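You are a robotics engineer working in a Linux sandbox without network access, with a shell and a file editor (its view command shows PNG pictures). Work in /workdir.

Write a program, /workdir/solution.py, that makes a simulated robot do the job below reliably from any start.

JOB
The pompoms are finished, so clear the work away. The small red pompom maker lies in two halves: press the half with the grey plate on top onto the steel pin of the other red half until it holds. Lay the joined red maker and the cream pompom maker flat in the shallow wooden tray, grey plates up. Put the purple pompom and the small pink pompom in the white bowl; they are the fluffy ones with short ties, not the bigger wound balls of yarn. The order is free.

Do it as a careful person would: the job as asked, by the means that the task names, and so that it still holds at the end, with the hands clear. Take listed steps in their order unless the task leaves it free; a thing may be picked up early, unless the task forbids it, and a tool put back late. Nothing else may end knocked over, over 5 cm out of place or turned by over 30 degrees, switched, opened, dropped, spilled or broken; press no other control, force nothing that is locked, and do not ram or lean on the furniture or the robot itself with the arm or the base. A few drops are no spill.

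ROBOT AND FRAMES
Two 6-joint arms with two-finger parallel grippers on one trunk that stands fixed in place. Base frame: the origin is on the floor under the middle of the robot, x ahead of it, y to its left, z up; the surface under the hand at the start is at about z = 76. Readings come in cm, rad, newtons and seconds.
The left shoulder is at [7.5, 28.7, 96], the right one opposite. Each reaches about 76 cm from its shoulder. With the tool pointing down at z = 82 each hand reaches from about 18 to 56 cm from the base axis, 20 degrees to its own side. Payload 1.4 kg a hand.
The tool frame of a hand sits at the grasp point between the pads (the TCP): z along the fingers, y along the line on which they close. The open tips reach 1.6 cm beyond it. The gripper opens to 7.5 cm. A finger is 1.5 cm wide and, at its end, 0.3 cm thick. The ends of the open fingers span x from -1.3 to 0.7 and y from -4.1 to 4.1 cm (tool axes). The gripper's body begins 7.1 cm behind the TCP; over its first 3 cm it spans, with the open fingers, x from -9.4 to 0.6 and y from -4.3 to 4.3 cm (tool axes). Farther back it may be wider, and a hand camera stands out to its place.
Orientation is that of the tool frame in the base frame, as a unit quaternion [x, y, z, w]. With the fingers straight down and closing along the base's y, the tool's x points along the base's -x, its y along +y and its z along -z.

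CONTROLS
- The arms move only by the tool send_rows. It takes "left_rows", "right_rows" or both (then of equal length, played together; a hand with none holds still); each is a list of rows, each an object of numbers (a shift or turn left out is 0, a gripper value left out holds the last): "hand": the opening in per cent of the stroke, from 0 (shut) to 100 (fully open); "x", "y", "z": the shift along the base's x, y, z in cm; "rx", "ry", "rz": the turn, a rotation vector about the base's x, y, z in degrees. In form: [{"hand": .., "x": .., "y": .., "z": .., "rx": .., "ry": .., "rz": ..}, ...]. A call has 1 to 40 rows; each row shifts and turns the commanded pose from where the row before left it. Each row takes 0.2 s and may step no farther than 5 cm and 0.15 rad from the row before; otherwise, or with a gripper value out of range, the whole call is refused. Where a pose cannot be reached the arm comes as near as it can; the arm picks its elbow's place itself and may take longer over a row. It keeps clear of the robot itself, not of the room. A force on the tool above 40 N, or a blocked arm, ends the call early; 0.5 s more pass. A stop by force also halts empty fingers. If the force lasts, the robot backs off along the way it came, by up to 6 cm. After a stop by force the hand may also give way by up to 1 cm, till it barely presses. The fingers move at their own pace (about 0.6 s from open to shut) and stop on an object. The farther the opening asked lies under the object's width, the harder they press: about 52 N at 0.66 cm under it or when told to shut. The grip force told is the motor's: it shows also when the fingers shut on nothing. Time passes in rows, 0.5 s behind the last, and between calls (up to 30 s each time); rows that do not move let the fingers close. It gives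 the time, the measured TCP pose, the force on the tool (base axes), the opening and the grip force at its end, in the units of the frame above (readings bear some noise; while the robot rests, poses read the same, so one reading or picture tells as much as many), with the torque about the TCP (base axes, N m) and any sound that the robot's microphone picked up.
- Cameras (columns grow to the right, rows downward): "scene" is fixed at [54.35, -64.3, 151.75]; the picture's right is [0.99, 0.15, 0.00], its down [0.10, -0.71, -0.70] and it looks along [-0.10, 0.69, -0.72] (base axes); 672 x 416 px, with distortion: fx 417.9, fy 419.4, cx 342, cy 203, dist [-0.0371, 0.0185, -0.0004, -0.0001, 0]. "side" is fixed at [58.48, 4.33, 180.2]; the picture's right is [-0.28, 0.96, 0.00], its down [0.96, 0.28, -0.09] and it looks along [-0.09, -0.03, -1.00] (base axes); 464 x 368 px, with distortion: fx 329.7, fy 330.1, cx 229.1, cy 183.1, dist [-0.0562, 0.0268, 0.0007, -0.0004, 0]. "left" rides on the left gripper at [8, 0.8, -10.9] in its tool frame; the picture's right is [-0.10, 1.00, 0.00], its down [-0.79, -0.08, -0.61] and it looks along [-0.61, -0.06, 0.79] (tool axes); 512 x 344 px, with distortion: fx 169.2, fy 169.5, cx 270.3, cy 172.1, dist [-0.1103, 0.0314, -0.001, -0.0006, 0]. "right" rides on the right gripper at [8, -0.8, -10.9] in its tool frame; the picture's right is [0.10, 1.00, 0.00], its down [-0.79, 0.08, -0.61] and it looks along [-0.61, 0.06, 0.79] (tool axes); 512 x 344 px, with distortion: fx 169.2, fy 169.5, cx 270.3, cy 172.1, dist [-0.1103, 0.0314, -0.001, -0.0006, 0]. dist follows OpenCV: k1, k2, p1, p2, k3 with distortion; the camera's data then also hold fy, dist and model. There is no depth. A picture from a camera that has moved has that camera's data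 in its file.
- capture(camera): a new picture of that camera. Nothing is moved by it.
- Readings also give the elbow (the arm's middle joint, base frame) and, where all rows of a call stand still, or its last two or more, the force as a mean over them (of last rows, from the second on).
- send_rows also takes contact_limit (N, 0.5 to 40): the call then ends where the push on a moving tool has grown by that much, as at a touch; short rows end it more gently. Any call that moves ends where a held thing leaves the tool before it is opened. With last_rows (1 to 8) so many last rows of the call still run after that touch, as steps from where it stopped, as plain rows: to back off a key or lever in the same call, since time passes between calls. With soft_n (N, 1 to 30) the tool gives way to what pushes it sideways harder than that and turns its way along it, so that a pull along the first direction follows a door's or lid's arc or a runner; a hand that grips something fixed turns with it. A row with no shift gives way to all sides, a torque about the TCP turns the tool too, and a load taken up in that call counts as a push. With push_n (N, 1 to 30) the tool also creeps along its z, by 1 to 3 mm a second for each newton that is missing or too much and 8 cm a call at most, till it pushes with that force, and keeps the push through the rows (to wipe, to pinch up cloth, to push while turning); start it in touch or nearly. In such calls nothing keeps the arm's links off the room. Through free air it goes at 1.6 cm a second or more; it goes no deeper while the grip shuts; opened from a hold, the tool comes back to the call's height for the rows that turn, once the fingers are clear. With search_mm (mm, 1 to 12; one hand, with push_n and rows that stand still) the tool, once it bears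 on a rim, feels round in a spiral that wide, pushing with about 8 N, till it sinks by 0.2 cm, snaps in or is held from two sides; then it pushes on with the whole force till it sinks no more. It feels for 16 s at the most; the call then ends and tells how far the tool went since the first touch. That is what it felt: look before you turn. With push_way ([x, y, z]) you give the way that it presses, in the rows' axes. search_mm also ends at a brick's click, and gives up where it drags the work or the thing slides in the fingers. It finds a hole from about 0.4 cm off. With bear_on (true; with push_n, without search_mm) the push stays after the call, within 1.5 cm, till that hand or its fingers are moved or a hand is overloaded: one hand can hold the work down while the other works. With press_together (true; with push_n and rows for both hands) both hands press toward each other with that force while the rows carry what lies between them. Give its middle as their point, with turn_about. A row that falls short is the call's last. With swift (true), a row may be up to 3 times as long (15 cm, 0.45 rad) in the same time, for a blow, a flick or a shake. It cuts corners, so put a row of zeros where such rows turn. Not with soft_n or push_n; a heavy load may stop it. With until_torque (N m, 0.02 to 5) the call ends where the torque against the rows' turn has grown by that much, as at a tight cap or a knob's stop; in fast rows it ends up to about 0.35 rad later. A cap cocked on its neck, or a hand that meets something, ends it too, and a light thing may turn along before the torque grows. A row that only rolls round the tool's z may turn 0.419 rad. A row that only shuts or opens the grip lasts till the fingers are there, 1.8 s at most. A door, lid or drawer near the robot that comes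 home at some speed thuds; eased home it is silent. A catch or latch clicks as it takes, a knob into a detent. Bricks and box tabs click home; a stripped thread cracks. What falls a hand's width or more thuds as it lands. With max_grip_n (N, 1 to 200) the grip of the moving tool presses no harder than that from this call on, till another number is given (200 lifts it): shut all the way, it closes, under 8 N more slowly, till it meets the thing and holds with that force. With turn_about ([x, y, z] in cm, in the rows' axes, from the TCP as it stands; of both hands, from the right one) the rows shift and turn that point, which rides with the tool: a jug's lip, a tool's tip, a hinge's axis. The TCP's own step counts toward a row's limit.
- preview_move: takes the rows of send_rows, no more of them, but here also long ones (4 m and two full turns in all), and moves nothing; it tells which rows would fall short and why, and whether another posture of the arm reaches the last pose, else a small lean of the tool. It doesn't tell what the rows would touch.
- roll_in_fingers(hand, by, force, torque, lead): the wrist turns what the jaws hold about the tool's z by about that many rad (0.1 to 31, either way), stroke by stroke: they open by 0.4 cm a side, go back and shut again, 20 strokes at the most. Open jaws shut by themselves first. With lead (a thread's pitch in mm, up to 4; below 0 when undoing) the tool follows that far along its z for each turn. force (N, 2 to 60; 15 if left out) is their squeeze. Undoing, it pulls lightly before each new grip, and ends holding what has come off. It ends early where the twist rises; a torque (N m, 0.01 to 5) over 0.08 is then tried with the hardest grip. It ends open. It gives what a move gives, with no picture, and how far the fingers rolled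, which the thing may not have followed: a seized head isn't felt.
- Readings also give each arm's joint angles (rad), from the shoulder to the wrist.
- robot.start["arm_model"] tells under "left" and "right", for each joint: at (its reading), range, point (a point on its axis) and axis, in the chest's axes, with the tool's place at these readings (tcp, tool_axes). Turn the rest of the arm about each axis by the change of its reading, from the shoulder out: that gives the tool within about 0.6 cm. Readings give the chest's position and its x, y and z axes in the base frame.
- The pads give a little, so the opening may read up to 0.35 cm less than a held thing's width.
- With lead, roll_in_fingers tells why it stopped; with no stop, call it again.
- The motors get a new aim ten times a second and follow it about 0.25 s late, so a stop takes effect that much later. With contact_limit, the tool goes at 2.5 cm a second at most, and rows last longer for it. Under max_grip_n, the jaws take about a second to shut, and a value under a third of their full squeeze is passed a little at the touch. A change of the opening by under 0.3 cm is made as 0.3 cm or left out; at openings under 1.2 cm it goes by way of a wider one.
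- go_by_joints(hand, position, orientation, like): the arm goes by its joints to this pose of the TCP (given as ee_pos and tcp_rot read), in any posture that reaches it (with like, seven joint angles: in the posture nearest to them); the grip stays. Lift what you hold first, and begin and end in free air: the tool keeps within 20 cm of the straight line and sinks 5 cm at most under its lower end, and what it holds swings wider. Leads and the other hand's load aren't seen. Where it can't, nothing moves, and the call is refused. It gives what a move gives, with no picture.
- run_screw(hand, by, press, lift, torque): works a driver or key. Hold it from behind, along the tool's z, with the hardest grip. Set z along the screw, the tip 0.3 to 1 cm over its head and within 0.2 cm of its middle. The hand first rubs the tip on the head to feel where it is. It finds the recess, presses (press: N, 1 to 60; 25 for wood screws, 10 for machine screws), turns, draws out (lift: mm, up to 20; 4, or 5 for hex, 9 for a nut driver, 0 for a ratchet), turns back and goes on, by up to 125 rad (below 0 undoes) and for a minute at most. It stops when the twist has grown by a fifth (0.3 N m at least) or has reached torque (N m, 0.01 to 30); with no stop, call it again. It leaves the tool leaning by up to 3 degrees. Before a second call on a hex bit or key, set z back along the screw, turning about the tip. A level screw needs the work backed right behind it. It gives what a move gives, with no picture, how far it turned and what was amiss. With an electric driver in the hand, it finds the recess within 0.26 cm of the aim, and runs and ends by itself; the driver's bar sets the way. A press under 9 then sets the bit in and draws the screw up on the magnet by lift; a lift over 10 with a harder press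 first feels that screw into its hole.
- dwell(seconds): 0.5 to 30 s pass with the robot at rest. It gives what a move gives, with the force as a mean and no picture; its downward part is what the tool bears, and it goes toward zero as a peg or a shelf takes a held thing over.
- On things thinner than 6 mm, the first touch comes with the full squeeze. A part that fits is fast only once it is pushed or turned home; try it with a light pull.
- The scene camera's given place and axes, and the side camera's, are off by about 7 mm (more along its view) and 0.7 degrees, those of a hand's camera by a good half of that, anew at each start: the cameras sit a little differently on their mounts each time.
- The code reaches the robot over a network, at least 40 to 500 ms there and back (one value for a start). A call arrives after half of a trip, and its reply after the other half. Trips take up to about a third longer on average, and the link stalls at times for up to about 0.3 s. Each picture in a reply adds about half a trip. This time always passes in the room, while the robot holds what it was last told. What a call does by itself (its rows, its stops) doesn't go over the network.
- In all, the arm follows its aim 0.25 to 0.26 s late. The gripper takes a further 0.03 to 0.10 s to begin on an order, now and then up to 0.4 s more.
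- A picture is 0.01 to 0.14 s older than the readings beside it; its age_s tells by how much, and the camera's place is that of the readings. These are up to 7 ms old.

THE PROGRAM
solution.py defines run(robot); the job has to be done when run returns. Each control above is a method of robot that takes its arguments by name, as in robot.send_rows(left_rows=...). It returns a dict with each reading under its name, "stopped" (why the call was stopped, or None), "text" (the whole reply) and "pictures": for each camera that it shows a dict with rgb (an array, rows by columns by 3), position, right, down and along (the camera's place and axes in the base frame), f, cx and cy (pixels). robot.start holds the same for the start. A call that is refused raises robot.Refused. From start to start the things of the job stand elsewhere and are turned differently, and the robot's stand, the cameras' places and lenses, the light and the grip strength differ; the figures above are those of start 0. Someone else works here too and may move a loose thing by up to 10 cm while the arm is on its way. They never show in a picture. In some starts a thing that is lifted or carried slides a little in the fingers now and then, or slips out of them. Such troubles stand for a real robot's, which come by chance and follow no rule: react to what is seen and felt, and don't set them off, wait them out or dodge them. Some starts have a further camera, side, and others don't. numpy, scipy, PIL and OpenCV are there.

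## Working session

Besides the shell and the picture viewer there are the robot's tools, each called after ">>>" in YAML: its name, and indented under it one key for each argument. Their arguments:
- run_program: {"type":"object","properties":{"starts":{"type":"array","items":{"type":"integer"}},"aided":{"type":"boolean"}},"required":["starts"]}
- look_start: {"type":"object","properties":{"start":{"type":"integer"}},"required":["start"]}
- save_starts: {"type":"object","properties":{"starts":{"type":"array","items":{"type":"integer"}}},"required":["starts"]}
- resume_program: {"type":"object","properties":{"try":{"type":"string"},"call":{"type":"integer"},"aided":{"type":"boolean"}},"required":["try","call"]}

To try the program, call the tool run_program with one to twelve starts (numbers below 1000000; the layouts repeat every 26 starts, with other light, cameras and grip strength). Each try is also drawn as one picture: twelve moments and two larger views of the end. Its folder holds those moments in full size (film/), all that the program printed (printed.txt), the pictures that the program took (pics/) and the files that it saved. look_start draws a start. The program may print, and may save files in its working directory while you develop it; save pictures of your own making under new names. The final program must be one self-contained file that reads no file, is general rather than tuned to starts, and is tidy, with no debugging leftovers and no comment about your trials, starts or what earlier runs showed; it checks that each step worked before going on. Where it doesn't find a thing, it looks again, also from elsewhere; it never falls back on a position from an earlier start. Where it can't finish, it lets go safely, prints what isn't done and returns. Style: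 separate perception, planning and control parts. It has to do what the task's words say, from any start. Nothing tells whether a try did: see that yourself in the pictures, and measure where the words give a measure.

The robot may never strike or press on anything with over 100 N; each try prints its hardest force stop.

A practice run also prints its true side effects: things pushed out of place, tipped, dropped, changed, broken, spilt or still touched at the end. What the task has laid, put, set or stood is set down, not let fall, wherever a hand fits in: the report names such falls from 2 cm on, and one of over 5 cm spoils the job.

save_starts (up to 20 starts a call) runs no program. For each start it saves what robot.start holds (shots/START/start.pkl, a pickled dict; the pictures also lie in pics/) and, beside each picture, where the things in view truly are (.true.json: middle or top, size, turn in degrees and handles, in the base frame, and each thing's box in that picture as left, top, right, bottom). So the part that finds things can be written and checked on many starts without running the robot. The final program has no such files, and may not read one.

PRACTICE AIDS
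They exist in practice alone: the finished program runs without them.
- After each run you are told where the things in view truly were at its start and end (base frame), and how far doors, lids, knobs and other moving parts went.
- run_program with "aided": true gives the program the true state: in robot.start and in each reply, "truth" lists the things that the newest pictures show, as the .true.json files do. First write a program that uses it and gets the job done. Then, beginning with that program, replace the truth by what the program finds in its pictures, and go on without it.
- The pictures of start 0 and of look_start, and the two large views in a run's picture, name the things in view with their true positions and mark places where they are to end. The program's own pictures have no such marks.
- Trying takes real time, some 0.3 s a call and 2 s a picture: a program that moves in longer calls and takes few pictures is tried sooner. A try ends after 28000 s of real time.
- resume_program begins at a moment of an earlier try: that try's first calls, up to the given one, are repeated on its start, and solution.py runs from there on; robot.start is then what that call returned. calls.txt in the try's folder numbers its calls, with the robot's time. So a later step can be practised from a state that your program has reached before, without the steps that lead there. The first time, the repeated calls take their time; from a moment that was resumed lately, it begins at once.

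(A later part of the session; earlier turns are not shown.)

```bash
cd /workdir && cat src/d_planning.py
```

```text
# ======================================================================================================== planning
# A world maps each kind of thing to its pose. A hold is the pose of the tool in the frame of the thing it grips.

HOVER = 8.0
DETOUR_COST = 3.0
TRUNK_FRONT, TRUNK_TOP = 16.3, 86.8
AZIMUTHS = np.radians(np.arange(0, 360, 15))
LOOKOUTS = [np.array([x, y, TABLE_Z]) for y in (-26.0, 0.0, 26.0) for x in (36.0, 56.0)]
LEANS = np.radians([0, -15, 10, 20, 28, 35, 41, 46, 50, 53, 56, 59])


def tool_rotation(azimuth, lean):
    """Fingers that close level and lean from straight down toward the azimuth, with the camera behind them."""
    return rotation(azimuth * UP) @ rotation([0, -lean, 0]) @ np.diag([-1.0, 1.0, -1.0])


def stack(poses):
    return np.array([pose.rot for pose in poses]), np.array([pose.pos for pose in poses])


class Reach:
    """Which tool poses an arm can take: it turns on its base, bends in one plane, and swings and rolls its wrist.

    The tool is truly tilted a few degrees from its readings, mostly in that plane; skews holds what was seen of it.
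    """
    JOINTS = [0, 1, 3, 4, 5, 6]

    def __init__(self, start, side):
        model = start["arm_model"][side]
        chest = Pose(np.array(start["chest axes"], float).T, np.array(start["chest position"], float))
        tool = chest @ Pose(np.array(model["tool_axes"], float).T, np.array(model["tcp"], float))
        base, shoulder, elbow, pitch, swing, _ = chest(model["point"])[self.JOINTS]
        axes = np.array(model["axis"], float)[self.JOINTS] @ chest.rot.T
        wrist = swing + axes[4] * (axes[4] @ (pitch - swing))
        self.base = base * [1, 1, 0]
        self.shoulder = np.array([length((shoulder - base)[:2]), shoulder[2]])
        self.links = length(np.diff([shoulder, elbow, pitch, wrist], axis=0))
        self.wrist = tool.inverse()(wrist)
        level = np.cross(UP, wrist - base)
        senses = np.sign((axes * [UP, level, level, level, np.cross(level, wrist - pitch), tool.normal]).sum(axis=1))
        leeway = (np.array(model["range"]).T - model["at"])[:, self.JOINTS]
        self.limits = self._angles(*stack([tool]))[0] + np.sort(senses * leeway, axis=0)
        self.skews = []

    def level_axes(self, point):
        """The direction from the arm's base out to this point, or to each of these, and the one to its left."""
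        outward = (point - self.base) * [1, 1, 0] / self.distance(point)[..., None]
        return np.stack([outward, np.cross(UP, outward)], axis=-2)

    def skew(self, point):
        """The turn that is to be expected, at this point or at these, from the tool's reading to its true pose."""
        expected = np.sum(self.skews, axis=0) / (len(self.skews) + np.array([0.6, 0.15]))
        return Rotation.from_rotvec(expected @ self.level_axes(point)).as_matrix()

    def _angles(self, rots, places):
        upper, fore, last = self.links
        wrist = places + rots @ self.wrist - self.base
        bearing = heading(wrist)
        outward = np.c_[np.cos(bearing), np.sin(bearing), np.zeros(len(bearing))]
        fingers = rots[:, :, 2]
        dip = np.arctan2(-fingers[:, 2], (fingers * outward).sum(axis=1))
        swing = np.arcsin(np.clip((fingers * np.cross(outward, UP)).sum(axis=1), -1, 1))
        across = np.einsum("ni,nij->nj", -np.sin(dip)[:, None] * outward - np.cos(dip)[:, None] * UP, rots)
        span = np.c_[length(wrist[:, :2]) - last * np.cos(dip), wrist[:, 2] + last * np.sin(dip)] - self.shoulder
        bend = np.arccos(np.clip((length(span) ** 2 - upper ** 2 - fore ** 2) / (2 * upper * fore), -1, 1))
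        upper_dip = -heading(span) - np.arctan2(fore * np.sin(bend), upper + fore * np.cos(bend))
        angles = np.c_[bearing, upper_dip, bend, dip - upper_dip - bend, swing, -heading(across)]
        return angles, upper + fore - length(span)

    def slack(self, rots, places):
        """About how far each pose is from the end of the arm's reach; below zero beyond it."""
        angles, stretch = self._angles(self.skew(places).transpose(0, 2, 1) @ rots, places)
        return np.minimum(stretch, 15 * np.minimum(angles - self.limits[0], self.limits[1] - angles).min(axis=1))

    def confine(self, aim):
        """Draw a commanded pose back from the stop of the wrist and from the arm's full stretch."""
        for _ in range(3):
            (angles,), (stretch,) = self._angles(*stack([aim]))
            overbent = max(angles[3] - self.limits[1, 3] + 0.03, 0.0)
            aim = aim.turned(rotation(-overbent * self.level_axes(aim.pos)[1]))
            aim = aim.shifted(min(stretch - 0.6, 0.0) * along(angles[0]))
        return aim

    def distance(self, point):
        return length((point - self.base)[..., :2])

    def sag(self, point):
        """About how far the hand stays under its aim out there."""
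        return 0.05 * max(self.distance(point) - 35.0, 0.0)

    def stiffness(self, point):
        """How many times harder than at middle reach the hand presses there for the same lag."""
        return max((36.0 / self.distance(point)) ** 2, 1.0)

    def pose(self, radius, bearing, z, lean):
        return Pose(tool_rotation(bearing, lean), self.base + radius * along(bearing) + z * UP)


def gap(kind, pose, points):
    """How far the points are from a thing, which counts as solid down to the table; below zero inside it."""
    local = (points - pose.pos) @ pose.rot
    flat, above = local[..., :2], local[..., 2] - kind.height
    if kind.form == "pompom":
        return np.hypot(length(flat), np.maximum(local[..., 2] - kind.grip_height, 0)) - 0.8 * kind.radius
    if kind is TRAY:
        aside = np.maximum((np.abs(flat) - TRAY_OUTER).max(axis=-1), (TRAY_INNER - np.abs(flat)).min(axis=-1))
    elif kind is BOWL:
        inside = np.interp(local[..., 2], BOWL_INSIDE[:, 1], BOWL_INSIDE[:, 0])
        aside = np.maximum(length(flat) - kind.radius, 0.85 * (inside - length(flat)))
    else:
        bar = length(np.maximum(np.abs(flat) - [kind.half_length - 0.8, 0], 0)) - 0.8
        aside = np.minimum(length(flat) - kind.radius, bar)
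    return np.where((aside > 0) & (above > 0), np.hypot(aside, above), np.maximum(aside, above))


def clearance(rots, places, points, obstacles):
    """For each pose, the least gap between its points and the obstacles or the robot's own trunk."""
    spread = points @ rots.transpose(0, 2, 1) + places[:, None]
    trunk = np.maximum(spread[..., 0] - TRUNK_FRONT, spread[..., 2] - TRUNK_TOP)
    return np.min([trunk] + [gap(kind, pose, spread) for kind, pose in obstacles.items()], axis=(0, 2))


def height_over_table(rots, places, points):
    return (rots[:, 2] @ points.T).min(axis=1) + places[:, 2] - TABLE_Z


def hand_points(opening):
    """Points on the hand, and in the space that its fingers' ends sweep as they shut."""
    depths, least, thickness = np.array(FINGER_SECTIONS[::-1]).T
    fingers = [[x, side * (opening / 2 + np.interp(z, depths, thickness)), z]
               for z in np.linspace(depths[0], depths[-1], 8) for side in (1, -1)
               for x in np.linspace(np.interp(z, depths, least), FINGER_EDGE, 3)]
    swept = [[x, y, z] for z, far_edge, _ in FINGER_SECTIONS[:4] for x in (far_edge, FINGER_EDGE)
             for y in np.linspace(-0.4, 0.4, 7) * opening]
    palm = [[x, y, -5.5] for x in (-9.4, -4.3, FINGER_EDGE) for y in (-2.0, 2.0)]
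    return np.vstack([fingers, swept, palm, camera_points()])


def camera_points():
    box = np.array(list(itertools.product((-1.2, 1.2), (-2.0, 0.0, 2.0), (-1.2, 1.2)))) + CAMERA_BOX
    return np.vstack([box, CAMERA_BOX * [0.5, 1, 1]])


def body_points(kind):
    if kind.form == "pompom":
        return lathe([(0.5 * kind.radius, 0.0), (kind.radius, kind.grip_height)], count=8)
    ends = [(side * kind.half_length * share, y) for side in (1, -1) for share in (0.75, 1.0) for y in (-0.7, 0.7)]
    return np.vstack([circle(kind.radius, 0.0, count=12), prism(ends, 0.0)])


def loose_opening(kind):
    """An opening that is just clear of the thing."""
    return min(FULL_OPENING, 2 * kind.radius + (0.3 if kind.form == "pompom" else 1.2))


def shortage(value, wanted):
    return np.maximum(wanted - value, 0) ** 2


def posture_costs(reach, tools, opening, obstacles, lean_weight=3.0, tight=0.8):
    """What speaks against each of these tool poses: little reach to spare, a strong lean, things close by."""
    rots, places = stack(tools)
    slack = np.minimum(reach.slack(rots, places), reach.slack(rots, places + HOVER * UP) + 0.8)
    room = height_over_table(rots, places, camera_points()) - 0.3
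    usable = (slack > 0.6) & (room > 0.3)
    room[usable] = np.minimum(room[usable], clearance(rots[usable], places[usable], hand_points(opening), obstacles))
    lean = np.arccos(np.clip(-rots[:, 2, 2], -1, 1))
    costs = (lean_weight * lean ** 2 + shortage(slack, 3.5) / 2 + 6 * shortage(slack, 2.0)
             + 2 * shortage(room, tight + 1.0) + 6 * shortage(room, tight) + 30 * (room < 0.1))
    return np.where(usable & (room > -0.5), costs, np.inf)


def pressing_costs(reach, tools, opening, obstacles):
    """A straight push and a steady hand need upright fingers and an arm that is not stretched far."""
    stretch = shortage(42.0, reach.distance(stack(tools)[1]))
    return posture_costs(reach, tools, opening, obstacles, lean_weight=80.0) + 0.4 * stretch


def make_hold(kind, azimuth, lean, shortfall=0.0):
    rot = tool_rotation(azimuth, lean)
    tip_z, tip_x, _ = FINGER_SECTIONS[0]
    depth = kind.grip_depth - shortfall
    place = kind.middle + 0.4 * shortfall * UP - rot @ [-0.44 * depth, 0, tip_z - depth]
    lowest = min((place + rot @ [x, 0, tip_z])[2] for x in (tip_x, FINGER_EDGE))
    return Pose(rot, place + max(0.15 - lowest, 0) * UP)


def possible_holds(kind):
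    """Pairs of a hold and its cost. A maker is taken by its ring, clear of its hinges; a far pompom by the tips."""
    if kind.form == "pompom":
        return [(make_hold(kind, azimuth, lean, shortfall), 2.5 * shortfall ** 2)
                for azimuth in AZIMUTHS for lean in LEANS for shortfall in np.arange(0.0, kind.radius / 2, 0.5)]
    return [(make_hold(kind, end + askew, lean), 6 * askew ** 2)
            for end in (0, np.pi) for askew in np.radians(np.arange(-40, 41, 10)) for lean in LEANS
            if abs(askew) < 0.45 + 0.5 * lean]


@dataclass
class Berths:
    """Poses in which a thing may be put down, each with a cost. The host is what it is put in or on, if anything."""
    host: Kind
    poses: list
    costs: np.ndarray


def free_berths(world, kind, host, poses, costs, wanted, least):
    room = clearance(*stack(poses), body_points(kind), without(world, kind))
    costs = costs + 2 * shortage(room, wanted)
    keep = np.flatnonzero(room > least)
    return Berths(host, [poses[index] for index in keep], costs[keep])


def tray_berths(world, kind):
    """Places toward either end of the tray, which leaves the other end for the other maker."""
    spots = [(side * x, y) for side in (1, -1) for x in (4.0, 5.0, 6.0, 7.0) for y in (-3.0, -1.5, 0.0, 1.5, 3.0)]
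    poses = [world[TRAY] @ Pose.flat(x, y, TRAY_FLOOR, yaw) for x, y in spots for yaw in AZIMUTHS]
    costs = np.repeat([0.3 * (abs(x) - 6) ** 2 + 0.05 * y ** 2 for x, y in spots], len(AZIMUTHS))
    return free_berths(world, kind, TRAY, poses, costs, wanted=2.2, least=0.7)


def rest_height(world, kind, point):
    """How high a pompom's foot comes to rest over this point of the bowl, on the bowl or on the other pompom."""
    bowl, size = world[BOWL], kind.grip_height
    radii = np.linspace(0, BOWL_INSIDE[-1, 0], 30)
    aside = np.abs(radii - length((point - bowl.pos)[:2]))
    floor = np.interp(radii, *BOWL_INSIDE.T)
    heights = [bowl.pos[2] + (floor + np.sqrt(np.maximum(size ** 2 - aside ** 2, 0)))[aside < size].max()]
    for other, pose in without(world, kind).items():
        between, touching = length((point - pose.pos)[:2]), size + other.grip_height
        if other.form == "pompom" and between < touching:
            heights.append(pose(other.middle)[2] + np.sqrt(touching ** 2 - between ** 2))
    return max(heights) - size


def bowl_berths(world, kind):
    """Places low in the bowl, somewhat off its middle so that both pompoms lie side by side."""
    poses, costs = [], []
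    for radius, angle in itertools.product((2.2, 3.2), AZIMUTHS[::2]):
        point = world[BOWL].pos + radius * along(angle)
        height = rest_height(world, kind, point)
        for spare in (0.0, 0.6, 1.2):
            poses.append(Pose.flat(*point[:2], height + spare))
            costs.append(1.5 * (height - world[BOWL].pos[2]) + 2.5 * spare)
    return Berths(BOWL, poses, np.array(costs))


def pin_berths(world):
    """The plate half seated on the pin half, in line with it."""
    return Berths(PIN_HALF, [world[PIN_HALF] @ Pose.flat(0, 0, JOINED_LIFT, yaw) for yaw in (0, np.pi)], np.zeros(2))


def table_berths(world, kind, taker, bareness):
    """Free places on the table from which the taker's arm can easily take the thing."""
    spots = [np.array([x, y, TABLE_Z]) for x in range(30, 49, 3) for y in range(-21, 22, 3)]
    poses, costs = [], []
    for spot in spots:
        if TRAY in world and (np.abs(world[TRAY].inverse()(spot)[:2]) < TRAY_OUTER).all():
            continue
        for askew in np.radians([0] if kind.form == "pompom" else [-40, -20, 0, 20, 40, 140, 160, 180, 200, 220]):
            poses.append(Pose.flat(*spot, heading(spot - taker.base) + askew))
            costs.append(0.03 * (taker.distance(spot) - 39) ** 2 + 0.04 * length(spot - world[kind].pos)
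                         + np.sin(askew) ** 2 + 15 * (1 - bareness(spot)))
    return free_berths(world, kind, None, poses, np.array(costs), wanted=4.5, least=2.0)


@dataclass
class Placement:
    cost: float
    berth: Pose = None
    tool: Pose = None


def plan_placement(reach, world, kind, hold, berths, near=None):
    """The best berth and tool pose for a thing held so. A maker keeps its lean; a pompom may be turned any way."""
    if not berths.poses:
        return Placement(np.inf)
    if kind.form == "pompom":
        middle = hold.inverse()(kind.middle)
        rots = [tool_rotation(azimuth, lean) for azimuth in AZIMUTHS for lean in LEANS]
        tools = [Pose(rot, berth(kind.middle) - rot @ middle) for berth in berths.poses for rot in rots]
    else:
        tools = [berth @ hold for berth in berths.poses]
    each = len(tools) // len(berths.poses)
    if berths.host is PIN_HALF:
        costs = pressing_costs(reach, tools, loose_opening(kind), without(world, kind, PIN_HALF))
    else:
        costs = posture_costs(reach, tools, loose_opening(kind), without(world, kind))
    costs += np.repeat(berths.costs, each) + change_costs(tools, near)
    best = costs.argmin()
    if costs[best] == np.inf:
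        return Placement(np.inf)
    return Placement(costs[best], berths.poses[best // each], tools[best])


def differences(tools, other):
    """By what angle each tool pose is turned from the other one, and how far it is shifted."""
    rots, places = stack(tools)
    return np.arccos(np.clip(((rots * other.rot).sum(axis=(1, 2)) - 1) / 2, -1, 1)), length((places - other.pos)[:, :2])


def change_costs(tools, near, shunned=()):
    """A slight preference for staying near the tool's present pose, and a strong one against grasps that failed."""
    costs = np.zeros(len(tools))
    if near is not None:
        turn, shift = differences(tools, near)
        costs += 1.5 * turn + 0.1 * shift
    for grasp in shunned:
        turn, shift = differences(tools, grasp)
        costs += 4.0 * np.exp(-(turn / 0.25) ** 2) * (shift < 3.0)
    return costs


def sight_costs(tools, point, obstacles):
    """What speaks against these tool poses if something is in the way of the camera's last look at the point."""
    rots, places = stack(tools)
    eyes = (places + rots @ CAMERA_BOX + 4.0 * UP)[:, None]
    lines = eyes + np.linspace(0.1, 0.8, 10)[:, None] * (point - eyes)
    return 3.0 * sum(gap(kind, pose, lines).min(axis=1) < 0 for kind, pose in obstacles.items())


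@dataclass
class Transfer:
    """Which arm takes a thing by which hold, and the berth that it can then put it in."""
    cost: float
    side: str = None
    hold: Pose = None
    berth: Pose = None


def plan_transfer(reaches, world, kind, berths, near, shunned):
    """The best hold with which one arm can both take the thing and put it in one of the berths."""
    holds, hold_costs = zip(*possible_holds(kind))
    tools = [world[kind] @ hold for hold in holds]
    obstacles = without(world, kind)
    hold_costs += change_costs(tools, near, shunned) + sight_costs(tools, world[kind](kind.middle), obstacles)
    best = Transfer(np.inf)
    for side, reach in reaches.items():
        costs = posture_costs(reach, tools, FULL_OPENING, obstacles, tight=1.3) + hold_costs
        for index in np.argsort(costs)[:1 if kind.form == "pompom" else None]:
            if costs[index] >= best.cost:
                break
            placement = plan_placement(reach, world, kind, holds[index], berths)
            if costs[index] + placement.cost < best.cost:
                best = Transfer(costs[index] + placement.cost, side, holds[index], placement.berth)
    return best


@dataclass
class Errand:
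    """A thing to move: to its goal, or, given a taker, to a place on the table that suits the taker's arm."""
    kind: Kind
    taker: Reach = None
    bareness: object = None

    def berths(self, world):
        if self.taker:
            return table_berths(world, self.kind, self.taker, self.bareness)
        if self.kind is PLATE_HALF:
            return pin_berths(world)
        return (tray_berths if HOMES[self.kind] is TRAY else bowl_berths)(world, self.kind)

    def plan(self, reaches, world, shunned=(), near=None):
        others = without(world, PIN_HALF) if self.kind is PLATE_HALF and is_stacked(world) else world
        return plan_transfer(reaches, others, self.kind, self.berths(world), near, shunned)


class Press:
    """The errand to press on the red maker's plate with the fingertips."""
    kind = RED_MAKER

    def plan(self, reaches, world, shunned=(), near=None):
        rots = [tool_rotation(azimuth, lean) for azimuth in AZIMUTHS for lean in LEANS]
        holds = [Pose(rot, self.kind.height * UP - FINGER_SECTIONS[0][0] * rot[:, 2]) for rot in rots]
        tools = [world[self.kind] @ hold for hold in holds]
        best = Transfer(np.inf)
        for side, reach in reaches.items():
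            costs = pressing_costs(reach, tools, FULL_OPENING, without(world, self.kind))
            costs += change_costs(tools, near, shunned)
            if costs.min() < best.cost:
                best = Transfer(costs.min(), side, holds[costs.argmin()])
        return best


def choose_errand(reaches, world, kind, bareness, shunned):
    """Take the thing straight to its goal, or first bring it or the pin half nearer; None if neither can be done."""
    direct = Errand(kind)
    best, least = direct, direct.plan(reaches, world, shunned).cost
    for moved, taker in itertools.product([kind, PIN_HALF] if kind is PLATE_HALF else [kind], reaches.values()):
        if least < DETOUR_COST:
            break
        detour = Errand(moved, taker, bareness)
        first = detour.plan(reaches, world, shunned)
        if DETOUR_COST + first.cost < least:
            cost = DETOUR_COST + first.cost + min(direct.plan(reaches, {**world, moved: first.berth}).cost, 100.0)
            if cost < least:
                best, least = detour, cost
    return best if np.isfinite(least) else None


def choose_onward(reaches, side, world, kind, hold, bareness):
    """For a thing already held: straight to its home, or to the table in reach of the arm nearest to that."""
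    direct = Errand(kind)
    if plan_placement(reaches[side], world, kind, hold, direct.berths(world)).cost < 2 * DETOUR_COST:
        return direct
    return Errand(kind, min(reaches.values(), key=lambda reach: reach.distance(world[HOMES[kind]].pos)), bareness)


def plan_look(reaches, world, point):
    """The arm and the pose, well above all things, from which a hand's camera shows this point best."""
    options = []
    for side, reach in reaches.items():
        bearing, distance = heading(point - reach.base), reach.distance(point)
        radii = np.repeat(np.minimum(max(distance, 28.0), [90.0, 66.0, 60.0, 54.0, 48.0, 40.0]), len(LEANS))
        tools = [reach.pose(radius, bearing, TABLE_Z + 15, lean) for radius, lean in zip(radii, itertools.cycle(LEANS))]
        costs = posture_costs(reach, tools, FULL_OPENING, world) + 0.15 * (distance - radii) + 0.01 * distance
        options.append((costs.min(), side, tools[costs.argmin()]))
    return min(options, key=lambda option: option[0])[1:]


def swing_path(reach, start, goal):
    """Poses from start to goal that swing about the arm's base and never turn the wrist through its stop."""
    polar, leans = [], []
    for pose in (start, goal):
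        bearing = heading(pose.pos - reach.base)
        azimuth = bearing + wrap(heading(pose.rot[:, 1]) - np.pi / 2 - bearing)
        polar.append(np.array([reach.distance(pose.pos), bearing, pose.pos[2], azimuth]))
        leans.append(rotation(-azimuth * UP) @ pose.rot)
    change, tip = polar[1] - polar[0], rotation_vector(leans[1] @ leans[0].T)
    count = 2 + int(max(length(goal.pos - start.pos) / 2.0, abs(change[3]) / 0.09, length(tip) / 0.09))
    path = []
    for share in np.linspace(0, 1, count):
        radius, bearing, z, azimuth = polar[0] + share * change
        path.append(Pose(rotation(azimuth * UP) @ rotation(share * tip) @ leans[0],
                         reach.base + radius * along(bearing) + z * UP))
    return path


def plan_route(reach, start, goal, points, obstacles, margin):
    """The swing from start to goal, raised no more than it takes to keep the points clear of table and things."""
    path = swing_path(reach, start, goal)
    rots, places = stack(path)
    lifts = np.maximum(margin - height_over_table(rots, places, points), 0)
    for _ in range(30):
        lifts += 0.5 * (clearance(rots, places + lifts[:, None] * UP, points, obstacles) < margin)
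    steps_apart = np.abs(np.subtract.outer(np.arange(len(path)), np.arange(len(path))))
    lifts = (lifts - np.maximum(steps_apart - 2, 0)).max(axis=1)
    route = [pose.shifted((lift + reach.sag(pose.pos)) * UP) for pose, lift in zip(path + [goal], [*lifts, 0.0])]
    return route[:1] + route
```

>>> run_program:
  starts: [649061,926794,174005,978200,425125,22594,369542,695714,476484,310501,663843,272212]
  aided: false

```text
start 649061: the program ran to its end; ended at 440 s after 295 calls; force stops 0; side effects: none; picture: runs/029_start649061/film.png
truly, at the start (base frame, cm): pompom maker middle [42.9, -10.0, 76.8], turned -166.0 degrees; wooden tray top [33.9, 20.0, 76.3], turned -153.0 degrees; pompom maker middle [57.0, -4.0, 76.8], turned -90.0 degrees; pompom middle [65.9, -10.2, 78.6]; bowl top [69.4, -28.5, 76.8], turned -104.0 degrees; pompom middle [53.3, 10.0, 78.0]; wooden tray middle [33.9, 20.0, 77.5], turned -153.0 degrees; pompom maker half middle [41.0, -22.0, 76.8], turned -90.0 degrees; red first lower arch middle [42.4, -9.4, 77.1], turned to 0.0 degrees (shut 0.0, open 180.0); red first upper arch middle [40.3, -22.4, 76.5], turned to 0.0 degrees (shut 0.0, open 180.0); red second lower arch middle [43.4, -10.6, 77.1], turned to 0.0 degrees (shut 0.0, open 180.0); red second upper arch middle [41.7, -21.7, 76.5], turned to 0.0 degrees (shut 0.0, open 180.0); cream first upper arch middle [55.9, -4.3, 78.1], turned to 0.0 degrees (shut 0.0, open 180.0); pompom maker half middle [57.0, -4.0, 78.5], turned -90.0 degrees; cream first lower arch middle [55.9, -4.3, 77.2], turned to 0.0 degrees (shut 0.0, open 180.0); cream second upper arch middle [58.1, -3.7, 78.1], turned to 0.0 degrees (shut 0.0, open 180.0)
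truly, at the end (base frame, cm): pompom maker middle [28.3, 15.6, 77.2], turned 130.0 degrees; wooden tray top [33.9, 20.0, 76.3], turned -153.0 degrees; pompom maker middle [38.9, 21.3, 77.2], turned -106.0 degrees; pompom middle [71.3, -28.5, 79.7]; bowl top [69.5, -28.6, 76.8], turned -104.0 degrees; pompom middle [66.1, -29.0, 79.6]; pompom maker half middle [38.9, 21.3, 78.9], turned -106.0 degrees; cream first upper arch middle [37.8, 21.3, 78.5], turned to 0.0 degrees (shut 0.0, open 180.0); cream first lower arch middle [37.8, 21.3, 77.6], turned to 0.0 degrees (shut 0.0, open 180.0); wooden tray middle [33.9, 20.0, 77.5], turned -153.0 degrees; cream second upper arch middle [40.1, 21.3, 78.5], turned to 0.0 degrees (shut 0.0, open 180.0); red second upper arch middle [28.5, 16.4, 78.6], turned to -0.0 degrees (shut 0.0, open 180.0); pompom maker half middle [28.3, 15.6, 78.9], turned -47.0 degrees; cream second lower arch middle [40.1, 21.3, 77.6], turned to 0.0 degrees (shut 0.0, open 180.0); red first lower arch middle [28.6, 16.3, 77.5], turned to -0.0 degrees (shut 0.0, open 180.0); red first upper arch middle [28.0, 14.9, 78.6], turned to 0.0 degrees (shut 0.0, open 180.0)
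truly, parts that move: red first lower arch turns from 0 (shut) to 180 (open) degrees: 0 at the start, 0 to 0 on the way, -0 at the end; red first upper arch turns from 0 (shut) to 180 (open) degrees: 0 at the start, 0 to 0 on the way, 0 at the end; red second lower arch turns from 0 (shut) to 180 (open) degrees: 0 at the start, 0 to 0 on the way, 0 at the end; red second upper arch turns from 0 (shut) to 180 (open) degrees: 0 at the start, 0 to 0 on the way, -0 at the end; cream first upper arch turns from 0 (shut) to 180 (open) degrees: 0 at the start, 0 to 0 on the way, 0 at the end; cream first lower arch turns from 0 (shut) to 180 (open) degrees: 0 at the start, 0 to 0 on the way, 0 at the end; cream second upper arch turns from 0 (shut) to 180 (open) degrees: 0 at the start, 0 to 0 on the way, 0 at the end; orange first upper arch turns from 0 (shut) to 180 (open) degrees: 0 at the start, 0 to 0 on the way, 0 at the end
Done: both makers lie in the tray and both pompoms in the bowl.

start 926794: the program ran to its end; ended at 411 s after 287 calls; force stops 0; side effects: none; picture: runs/029_start926794/film.png
truly, at the start (base frame, cm): pompom maker middle [32.1, -3.6, 76.8], turned 135.0 degrees; wooden tray top [33.5, 19.1, 76.3], turned 74.0 degrees; pompom middle [65.9, -5.2, 78.6]; bowl top [68.1, -24.6, 76.8], turned -2.0 degrees; pompom middle [53.3, 15.0, 78.0]; red second lower arch middle [31.9, -4.3, 77.1], turned to 0.0 degrees (shut 0.0, open 180.0); red first lower arch middle [32.3, -2.9, 77.1], turned to 0.0 degrees (shut 0.0, open 180.0); wooden tray middle [33.5, 19.1, 77.5], turned 74.0 degrees; pompom maker half middle [41.0, -17.0, 76.8], turned -90.0 degrees; red first upper arch middle [40.3, -17.3, 76.5], turned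 to 0.0 degrees (shut 0.0, open 180.0); red second upper arch middle [41.7, -16.7, 76.5], turned to 0.0 degrees (shut 0.0, open 180.0); cream first upper arch middle [55.9, 0.7, 78.1], turned to 0.0 degrees (shut 0.0, open 180.0); pompom maker half middle [57.0, 1.0, 78.5], turned -90.0 degrees; cream first lower arch middle [55.9, 0.7, 77.2], turned to 0.0 degrees (shut 0.0, open 180.0); cream second upper arch middle [58.1, 1.3, 78.1], turned to 0.0 degrees (shut 0.0, open 180.0); pompom tie middle [58.0, 12.3, 76.4]
truly, at the end (base frame, cm): wooden tray top [33.5, 19.1, 76.3], turned 74.0 degrees; pompom maker middle [36.4, 25.2, 77.2], turned -30.0 degrees; pompom middle [69.9, -24.7, 79.8]; pompom middle [64.7, -24.9, 79.7]; cream second upper arch middle [36.7, 26.3, 78.5], turned to 0.0 degrees (shut 0.0, open 180.0); pompom maker half middle [36.4, 25.2, 78.9], turned -30.0 degrees; cream second lower arch middle [36.7, 26.3, 77.6], turned to 0.0 degrees (shut 0.0, open 180.0); cream first upper arch middle [36.1, 24.1, 78.5], turned to 0.0 degrees (shut 0.0, open 180.0); cream first lower arch middle [36.1, 24.1, 77.6], turned to 0.0 degrees (shut 0.0, open 180.0); wooden tray middle [33.5, 19.1, 77.5], turned 74.0 degrees; orange first upper arch middle [54.9, 45.4, 78.1], turned to 0.0 degrees (shut 0.0, open 180.0); orange first lower arch middle [54.9, 45.4, 77.2], turned to 0.0 degrees (shut 0.0, open 180.0); pompom maker half middle [56.5, 45.5, 78.5], turned -98.0 degrees; index card middle [52.5, -60.5, 76.1], turned -87.0 degrees; red second upper arch middle [31.9, 13.4, 78.6], turned to 0.0 degrees (shut 0.0, open 180.0); pompom maker half middle [31.6, 12.7, 78.9], turned -46.0 degrees
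truly, parts that move: red second lower arch turns from 0 (shut) to 180 (open) degrees: 0 at the start, 0 to 0 on the way, 0 at the end; red first lower arch turns from 0 (shut) to 180 (open) degrees: 0 at the start, 0 to 0 on the way, 0 at the end; red first upper arch turns from 0 (shut) to 180 (open) degrees: 0 at the start, 0 to 0 on the way, 0 at the end; red second upper arch turns from 0 (shut) to 180 (open) degrees: 0 at the start, 0 to 0 on the way, 0 at the end; cream first upper arch turns from 0 (shut) to 180 (open) degrees: 0 at the start, 0 to 0 on the way, 0 at the end; cream first lower arch turns from 0 (shut) to 180 (open) degrees: 0 at the start, 0 to 0 on the way, 0 at the end; cream second upper arch turns from 0 (shut) to 180 (open) degrees: 0 at the start, 0 to 0 on the way, 0 at the end; orange first upper arch turns from 0 (shut) to 180 (open) degrees: 0 at the start, 0 to 0 on the way, 0 at the end
Done: both makers lie in the tray and both pompoms in the bowl.

start 174005: the program ran to its end; ended at 869 s after 473 calls; force stops 0; side effects: none; picture: runs/029_start174005/film.png
truly, at the start (base frame, cm): pompom maker middle [37.6, -3.6, 76.8], turned 134.0 degrees; wooden tray top [37.8, 13.5, 76.3], turned 11.0 degrees; pompom middle [70.9, -5.2, 78.6]; bowl top [59.0, -19.0, 76.8], turned 100.0 degrees; pompom middle [58.3, 15.0, 78.0]; wooden tray middle [37.8, 13.5, 77.5], turned 11.0 degrees; red second lower arch middle [37.4, -4.3, 77.1], turned to 0.0 degrees (shut 0.0, open 180.0); red first lower arch middle [37.8, -2.9, 77.1], turned to 0.0 degrees (shut 0.0, open 180.0); pompom maker half middle [46.0, -17.0, 76.8], turned -90.0 degrees; red first upper arch middle [45.3, -17.4, 76.5], turned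 to 0.0 degrees (shut 0.0, open 180.0); red second upper arch middle [46.7, -16.7, 76.5], turned to 0.0 degrees (shut 0.0, open 180.0); cereal bowl middle [59.0, -19.0, 79.4], turned 100.0 degrees; cream first upper arch middle [60.9, 0.7, 78.1], turned to 0.0 degrees (shut 0.0, open 180.0); pompom maker half middle [62.0, 1.0, 78.5], turned -90.0 degrees; pompom tie middle [63.0, 12.3, 76.4]; cream first lower arch middle [60.9, 0.7, 77.2], turned to 0.0 degrees (shut 0.0, open 180.0)
truly, at the end (base frame, cm): pompom maker middle [32.4, 12.5, 77.2], turned -19.0 degrees; wooden tray top [37.8, 13.5, 76.3], turned 11.0 degrees; pompom maker middle [44.5, 15.4, 77.2], turned -65.0 degrees; pompom middle [60.4, -18.7, 79.5]; bowl top [59.0, -19.0, 76.8], turned 100.0 degrees; pompom middle [55.3, -19.2, 79.9]; red first upper arch middle [32.3, 13.3, 78.6], turned to 0.0 degrees (shut 0.0, open 180.0); pompom maker half middle [32.4, 12.5, 78.9], turned 161.0 degrees; red second lower arch middle [32.3, 13.3, 77.5], turned to 0.0 degrees (shut 0.0, open 180.0); red second upper arch middle [32.5, 11.8, 78.6], turned to 0.0 degrees (shut 0.0, open 180.0); red first lower arch middle [32.5, 11.8, 77.5], turned to 0.0 degrees (shut 0.0, open 180.0); wooden tray middle [37.8, 13.5, 77.5], turned 11.0 degrees; orange first upper arch middle [59.9, 45.4, 78.1], turned to 0.0 degrees (shut 0.0, open 180.0); pompom maker half middle [44.5, 15.4, 78.9], turned -65.0 degrees; cream second upper arch middle [45.4, 16.1, 78.5], turned to 0.0 degrees (shut 0.0, open 180.0); orange first lower arch middle [59.9, 45.4, 77.2], turned to 0.0 degrees (shut 0.0, open 180.0)
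truly, parts that move: red second lower arch turns from 0 (shut) to 180 (open) degrees: 0 at the start, 0 to 0 on the way, 0 at the end; red first lower arch turns from 0 (shut) to 180 (open) degrees: 0 at the start, 0 to 0 on the way, 0 at the end; red first upper arch turns from 0 (shut) to 180 (open) degrees: 0 at the start, 0 to 0 on the way, 0 at the end; red second upper arch turns from 0 (shut) to 180 (open) degrees: 0 at the start, 0 to 0 on the way, 0 at the end; cream first upper arch turns from 0 (shut) to 180 (open) degrees: 0 at the start, 0 to 0 on the way, 0 at the end; cream first lower arch turns from 0 (shut) to 180 (open) degrees: 0 at the start, 0 to 0 on the way, 0 at the end; cream second upper arch turns from 0 (shut) to 180 (open) degrees: 0 at the start, 0 to 0 on the way, 0 at the end; orange first upper arch turns from 0 (shut) to 180 (open) degrees: 0 at the start, 0 to 0 on the way, 0 at the end
Looking again: the halves have not snapped together.
Done: both makers lie in the tray and both pompoms in the bowl.

start 978200: the program ran to its end; ended at 540 s after 326 calls; force stops 0; side effects: none; picture: runs/029_start978200/film.png
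truly, at the start (base frame, cm): pompom maker middle [32.4, -11.5, 76.8], turned -81.0 degrees; wooden tray top [32.1, 7.7, 76.3], turned -10.0 degrees; pompom middle [60.9, -10.2, 78.6]; bowl top [57.4, -28.2, 76.8], turned 143.0 degrees; pompom middle [48.3, 10.0, 78.0]; red first lower arch middle [31.8, -12.0, 77.1], turned to 0.0 degrees (shut 0.0, open 180.0); wooden tray middle [32.1, 7.7, 77.5], turned -10.0 degrees; red second lower arch middle [33.0, -11.1, 77.1], turned to 0.0 degrees (shut 0.0, open 180.0); pompom maker half middle [36.0, -22.0, 76.8], turned -90.0 degrees; red first upper arch middle [35.3, -22.4, 76.5], turned to 0.0 degrees (shut 0.0, open 180.0); red second upper arch middle [36.7, -21.7, 76.5], turned to 0.0 degrees (shut 0.0, open 180.0); cream first upper arch middle [50.9, -4.3, 78.1], turned to 0.0 degrees (shut 0.0, open 180.0); pompom maker half middle [52.0, -4.0, 78.5], turned -90.0 degrees; cream first lower arch middle [50.9, -4.3, 77.2], turned to 0.0 degrees (shut 0.0, open 180.0); cream second upper arch middle [53.1, -3.7, 78.1], turned to 0.0 degrees (shut 0.0, open 180.0); pompom tie middle [53.0, 7.3, 76.4]
truly, at the end (base frame, cm): pompom maker middle [26.0, 8.7, 77.2], turned 139.0 degrees; wooden tray top [32.1, 7.7, 76.3], turned -10.0 degrees; pompom maker middle [38.4, 6.4, 77.2], turned -131.0 degrees; pompom middle [58.8, -29.0, 79.5]; bowl top [57.4, -28.2, 76.8], turned 143.0 degrees; pompom middle [54.3, -26.5, 79.8]; orange first upper arch middle [49.9, 40.4, 78.1], turned to 0.0 degrees (shut 0.0, open 180.0); orange first lower arch middle [49.9, 40.4, 77.2], turned to 0.0 degrees (shut 0.0, open 180.0); pompom maker half middle [51.5, 40.5, 78.5], turned -98.0 degrees; comb middle [47.5, 58.0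, 76.2], turned -82.0 degrees; pompom maker middle [51.5, 40.5, 76.8], turned -98.0 degrees; orange second upper arch middle [53.1, 40.6, 78.1], turned to -0.0 degrees (shut 0.0, open 180.0); orange second lower arch middle [53.1, 40.6, 77.2], turned to -0.0 degrees (shut 0.0, open 180.0); index card middle [47.5, -65.5, 76.1], turned -87.0 degrees; red second upper arch middle [26.2, 9.5, 78.6], turned to 0.0 degrees (shut 0.0, open 180.0); pompom maker half middle [26.0, 8.7, 78.9], turned -40.0 degrees
truly, parts that move: red first lower arch turns from 0 (shut) to 180 (open) degrees: 0 at the start, 0 to 0 on the way, 0 at the end; red second lower arch turns from 0 (shut) to 180 (open) degrees: 0 at the start, 0 to 0 on the way, 0 at the end; red first upper arch turns from 0 (shut) to 180 (open) degrees: 0 at the start, 0 to 0 on the way, 0 at the end; red second upper arch turns from 0 (shut) to 180 (open) degrees: 0 at the start, 0 to 0 on the way, 0 at the end; cream first upper arch turns from 0 (shut) to 180 (open) degrees: 0 at the start, 0 to 0 on the way, 0 at the end; cream first lower arch turns from 0 (shut) to 180 (open) degrees: 0 at the start, 0 to 0 on the way, 0 at the end; cream second upper arch turns from 0 (shut) to 180 (open) degrees: 0 at the start, 0 to 0 on the way, 0 at the end; orange first upper arch turns from 0 (shut) to 180 (open) degrees: 0 at the start, 0 to 0 on the way, 0 at the end
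Done: both makers lie in the tray and both pompoms in the bowl.

start 425125: the program ran to its end; ended at 552 s after 341 calls; force stops 0; side effects: none; picture: runs/029_start425125/film.png
truly, at the start (base frame, cm): pompom maker middle [30.3, 5.3, 76.8], turned -73.0 degrees; wooden tray top [34.8, 28.5, 76.3], turned -49.0 degrees; pompom middle [65.9, -0.2, 78.6]; bowl top [51.3, -9.0, 76.8], turned 91.0 degrees; pompom middle [53.3, 20.0, 78.0]; wooden tray middle [34.8, 28.5, 77.5], turned -49.0 degrees; red second lower arch middle [30.8, 5.8, 77.1], turned to 0.0 degrees (shut 0.0, open 180.0); red first lower arch middle [29.8, 4.8, 77.1], turned to 0.0 degrees (shut 0.0, open 180.0); pompom maker half middle [41.0, -12.0, 76.8], turned -90.0 degrees; red first upper arch middle [40.3, -12.4, 76.5], turned to 0.0 degrees (shut 0.0, open 180.0); red second upper arch middle [41.7, -11.7, 76.5], turned to 0.0 degrees (shut 0.0, open 180.0); cereal bowl middle [51.3, -9.0, 79.4], turned 91.0 degrees; cream first upper arch middle [55.9, 5.7, 78.1], turned to 0.0 degrees (shut 0.0, open 180.0); pompom maker half middle [57.0, 6.0, 78.5], turned -90.0 degrees; pompom tie middle [58.0, 17.3, 76.4]; cream first lower arch middle [55.9, 5.7, 77.2], turned to 0.0 degrees (shut 0.0, open 180.0)
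truly, at the end (base frame, cm): wooden tray top [34.8, 28.5, 76.3], turned -49.0 degrees; pompom maker middle [39.3, 23.9, 77.2], turned -108.0 degrees; pompom middle [52.8, -8.3, 79.5]; bowl top [51.3, -9.0, 76.8], turned 91.0 degrees; pompom middle [47.7, -8.8, 79.8]; pompom maker half middle [30.7, 33.0, 78.9], turned -18.0 degrees; red second upper arch middle [30.6, 33.8, 78.6], turned to 0.0 degrees (shut 0.0, open 180.0); red second lower arch middle [30.6, 33.8, 77.5], turned to 0.0 degrees (shut 0.0, open 180.0); red first upper arch middle [30.8, 32.3, 78.6], turned to 0.0 degrees (shut 0.0, open 180.0); red first lower arch middle [30.8, 32.3, 77.5], turned to 0.0 degrees (shut 0.0, open 180.0); wooden tray middle [34.8, 28.5, 77.5], turned -49.0 degrees; cream first upper arch middle [38.2, 23.9, 78.5], turned to 0.0 degrees (shut 0.0, open 180.0); pompom maker half middle [39.3, 23.9, 78.9], turned -108.0 degrees; cream first lower arch middle [38.2, 23.9, 77.6], turned to 0.0 degrees (shut 0.0, open 180.0); cream second upper arch middle [40.5, 23.8, 78.5], turned to 0.0 degrees (shut 0.0, open 180.0); cream second lower arch middle [40.5, 23.8, 77.6], turned to 0.0 degrees (shut 0.0, open 180.0)
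truly, parts that move: red second lower arch turns from 0 (shut) to 180 (open) degrees: 0 at the start, 0 to 0 on the way, 0 at the end; red first lower arch turns from 0 (shut) to 180 (open) degrees: 0 at the start, 0 to 0 on the way, 0 at the end; red first upper arch turns from 0 (shut) to 180 (open) degrees: 0 at the start, 0 to 0 on the way, 0 at the end; red second upper arch turns from 0 (shut) to 180 (open) degrees: 0 at the start, 0 to 0 on the way, 0 at the end; cream first upper arch turns from 0 (shut) to 180 (open) degrees: 0 at the start, 0 to 0 on the way, 0 at the end; cream first lower arch turns from 0 (shut) to 180 (open) degrees: 0 at the start, 0 to 0 on the way, 0 at the end; cream second upper arch turns from 0 (shut) to 180 (open) degrees: 0 at the start, 0 to 0 on the way, 0 at the end; cream second lower arch turns from 0 (shut) to 180 (open) degrees: 0 at the start, 0 to 0 on the way, 0 at the end
Done: both makers lie in the tray and both pompoms in the bowl.

start 22594: the program ran to its end; ended at 612 s after 434 calls; force stops 0; side effects: none; picture: runs/029_start22594/film.png
truly, at the start (base frame, cm): pompom maker middle [51.8, -3.1, 76.8], turned 114.0 degrees; wooden tray top [41.0, 17.2, 76.3], turned 95.0 degrees; pompom middle [70.9, -5.2, 78.6]; bowl top [68.4, -25.9, 76.8], turned 67.0 degrees; pompom middle [58.3, 15.0, 78.0]; wooden tray middle [41.0, 17.2, 77.5], turned 95.0 degrees; pompom maker half middle [46.0, -17.0, 76.8], turned -90.0 degrees; red first upper arch middle [45.3, -17.4, 76.5], turned to 0.0 degrees (shut 0.0, open 180.0); red second upper arch middle [46.7, -16.7, 76.5], turned to 0.0 degrees (shut 0.0, open 180.0); red second lower arch middle [51.3, -3.7, 77.1], turned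 to 0.0 degrees (shut 0.0, open 180.0); red first lower arch middle [52.3, -2.5, 77.1], turned to 0.0 degrees (shut 0.0, open 180.0); cream first upper arch middle [60.9, 0.7, 78.1], turned to 0.0 degrees (shut 0.0, open 180.0); pompom maker half middle [62.0, 1.0, 78.5], turned -90.0 degrees; cream first lower arch middle [60.9, 0.7, 77.2], turned to 0.0 degrees (shut 0.0, open 180.0)
truly, at the end (base frame, cm): wooden tray top [41.0, 17.2, 76.3], turned 95.0 degrees; pompom middle [70.1, -26.1, 79.7]; bowl top [68.4, -25.9, 76.8], turned 67.0 degrees; pompom middle [64.7, -25.7, 79.9]; pompom maker half middle [40.2, 23.6, 78.9], turned 125.0 degrees; red first upper arch middle [40.6, 24.2, 78.6], turned to 0.0 degrees (shut 0.0, open 180.0); red second upper arch middle [39.9, 22.9, 78.6], turned to 0.0 degrees (shut 0.0, open 180.0); red first lower arch middle [39.9, 22.9, 77.5], turned to 0.0 degrees (shut 0.0, open 180.0); wooden tray middle [41.0, 17.2, 77.5], turned 95.0 degrees; orange first upper arch middle [59.9, 45.4, 78.1], turned to 0.0 degrees (shut 0.0, open 180.0); orange first lower arch middle [59.9, 45.4, 77.2], turned to 0.0 degrees (shut 0.0, open 180.0); pompom maker half middle [61.5, 45.5, 78.5], turned -98.0 degrees; index card middle [57.5, -60.5, 76.1], turned -87.0 degrees; cream second upper arch middle [42.9, 11.7, 78.5], turned to 0.0 degrees (shut 0.0, open 180.0); pompom maker middle [61.5, 45.5, 76.8], turned -98.0 degrees; pompom maker half middle [42.4, 10.6, 78.9], turned -39.0 degrees
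truly, parts that move: red first upper arch turns from 0 (shut) to 180 (open) degrees: 0 at the start, 0 to 0 on the way, 0 at the end; red second upper arch turns from 0 (shut) to 180 (open) degrees: 0 at the start, 0 to 0 on the way, 0 at the end; red second lower arch turns from 0 (shut) to 180 (open) degrees: 0 at the start, 0 to 0 on the way, 0 at the end; red first lower arch turns from 0 (shut) to 180 (open) degrees: 0 at the start, 0 to 0 on the way, 0 at the end; cream first upper arch turns from 0 (shut) to 180 (open) degrees: 0 at the start, 0 to 0 on the way, 0 at the end; cream first lower arch turns from 0 (shut) to 180 (open) degrees: 0 at the start, 0 to 0 on the way, 0 at the end; orange first upper arch turns from 0 (shut) to 180 (open) degrees: 0 at the start, 0 to 0 on the way, 0 at the end; orange first lower arch turns from 0 (shut) to 180 (open) degrees: 0 at the start, 0 to 0 on the way, 0 at the end
Done: both makers lie in the tray and both pompoms in the bowl.

start 369542: the program ran to its end; ended at 676 s after 465 calls; force stops 0; side effects: none; picture: runs/029_start369542/film.png
truly, at the start (base frame, cm): pompom maker middle [46.6, -2.3, 76.8], turned 54.0 degrees; wooden tray top [32.1, 37.0, 76.3], turned 116.0 degrees; pompom middle [65.9, -0.2, 78.6]; bowl top [60.0, -22.1, 76.8], turned 24.0 degrees; pompom middle [53.3, 20.0, 78.0]; pompom maker half middle [41.0, -12.0, 76.8], turned -90.0 degrees; red first upper arch middle [40.3, -12.3, 76.5], turned to 0.0 degrees (shut 0.0, open 180.0); red second upper arch middle [41.7, -11.7, 76.5], turned to 0.0 degrees (shut 0.0, open 180.0); wooden tray middle [32.1, 37.0, 77.5], turned 116.0 degrees; red second lower arch middle [45.8, -2.2, 77.1], turned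 to 0.0 degrees (shut 0.0, open 180.0); red first lower arch middle [47.4, -2.4, 77.1], turned to 0.0 degrees (shut 0.0, open 180.0); cream first upper arch middle [55.9, 5.7, 78.1], turned to 0.0 degrees (shut 0.0, open 180.0); pompom maker half middle [57.0, 6.0, 78.5], turned -90.0 degrees; cream first lower arch middle [55.9, 5.7, 77.2], turned to 0.0 degrees (shut 0.0, open 180.0); pompom tie middle [58.0, 17.3, 76.4]; cream second upper arch middle [58.1, 6.3, 78.1], turned to 0.0 degrees (shut 0.0, open 180.0)
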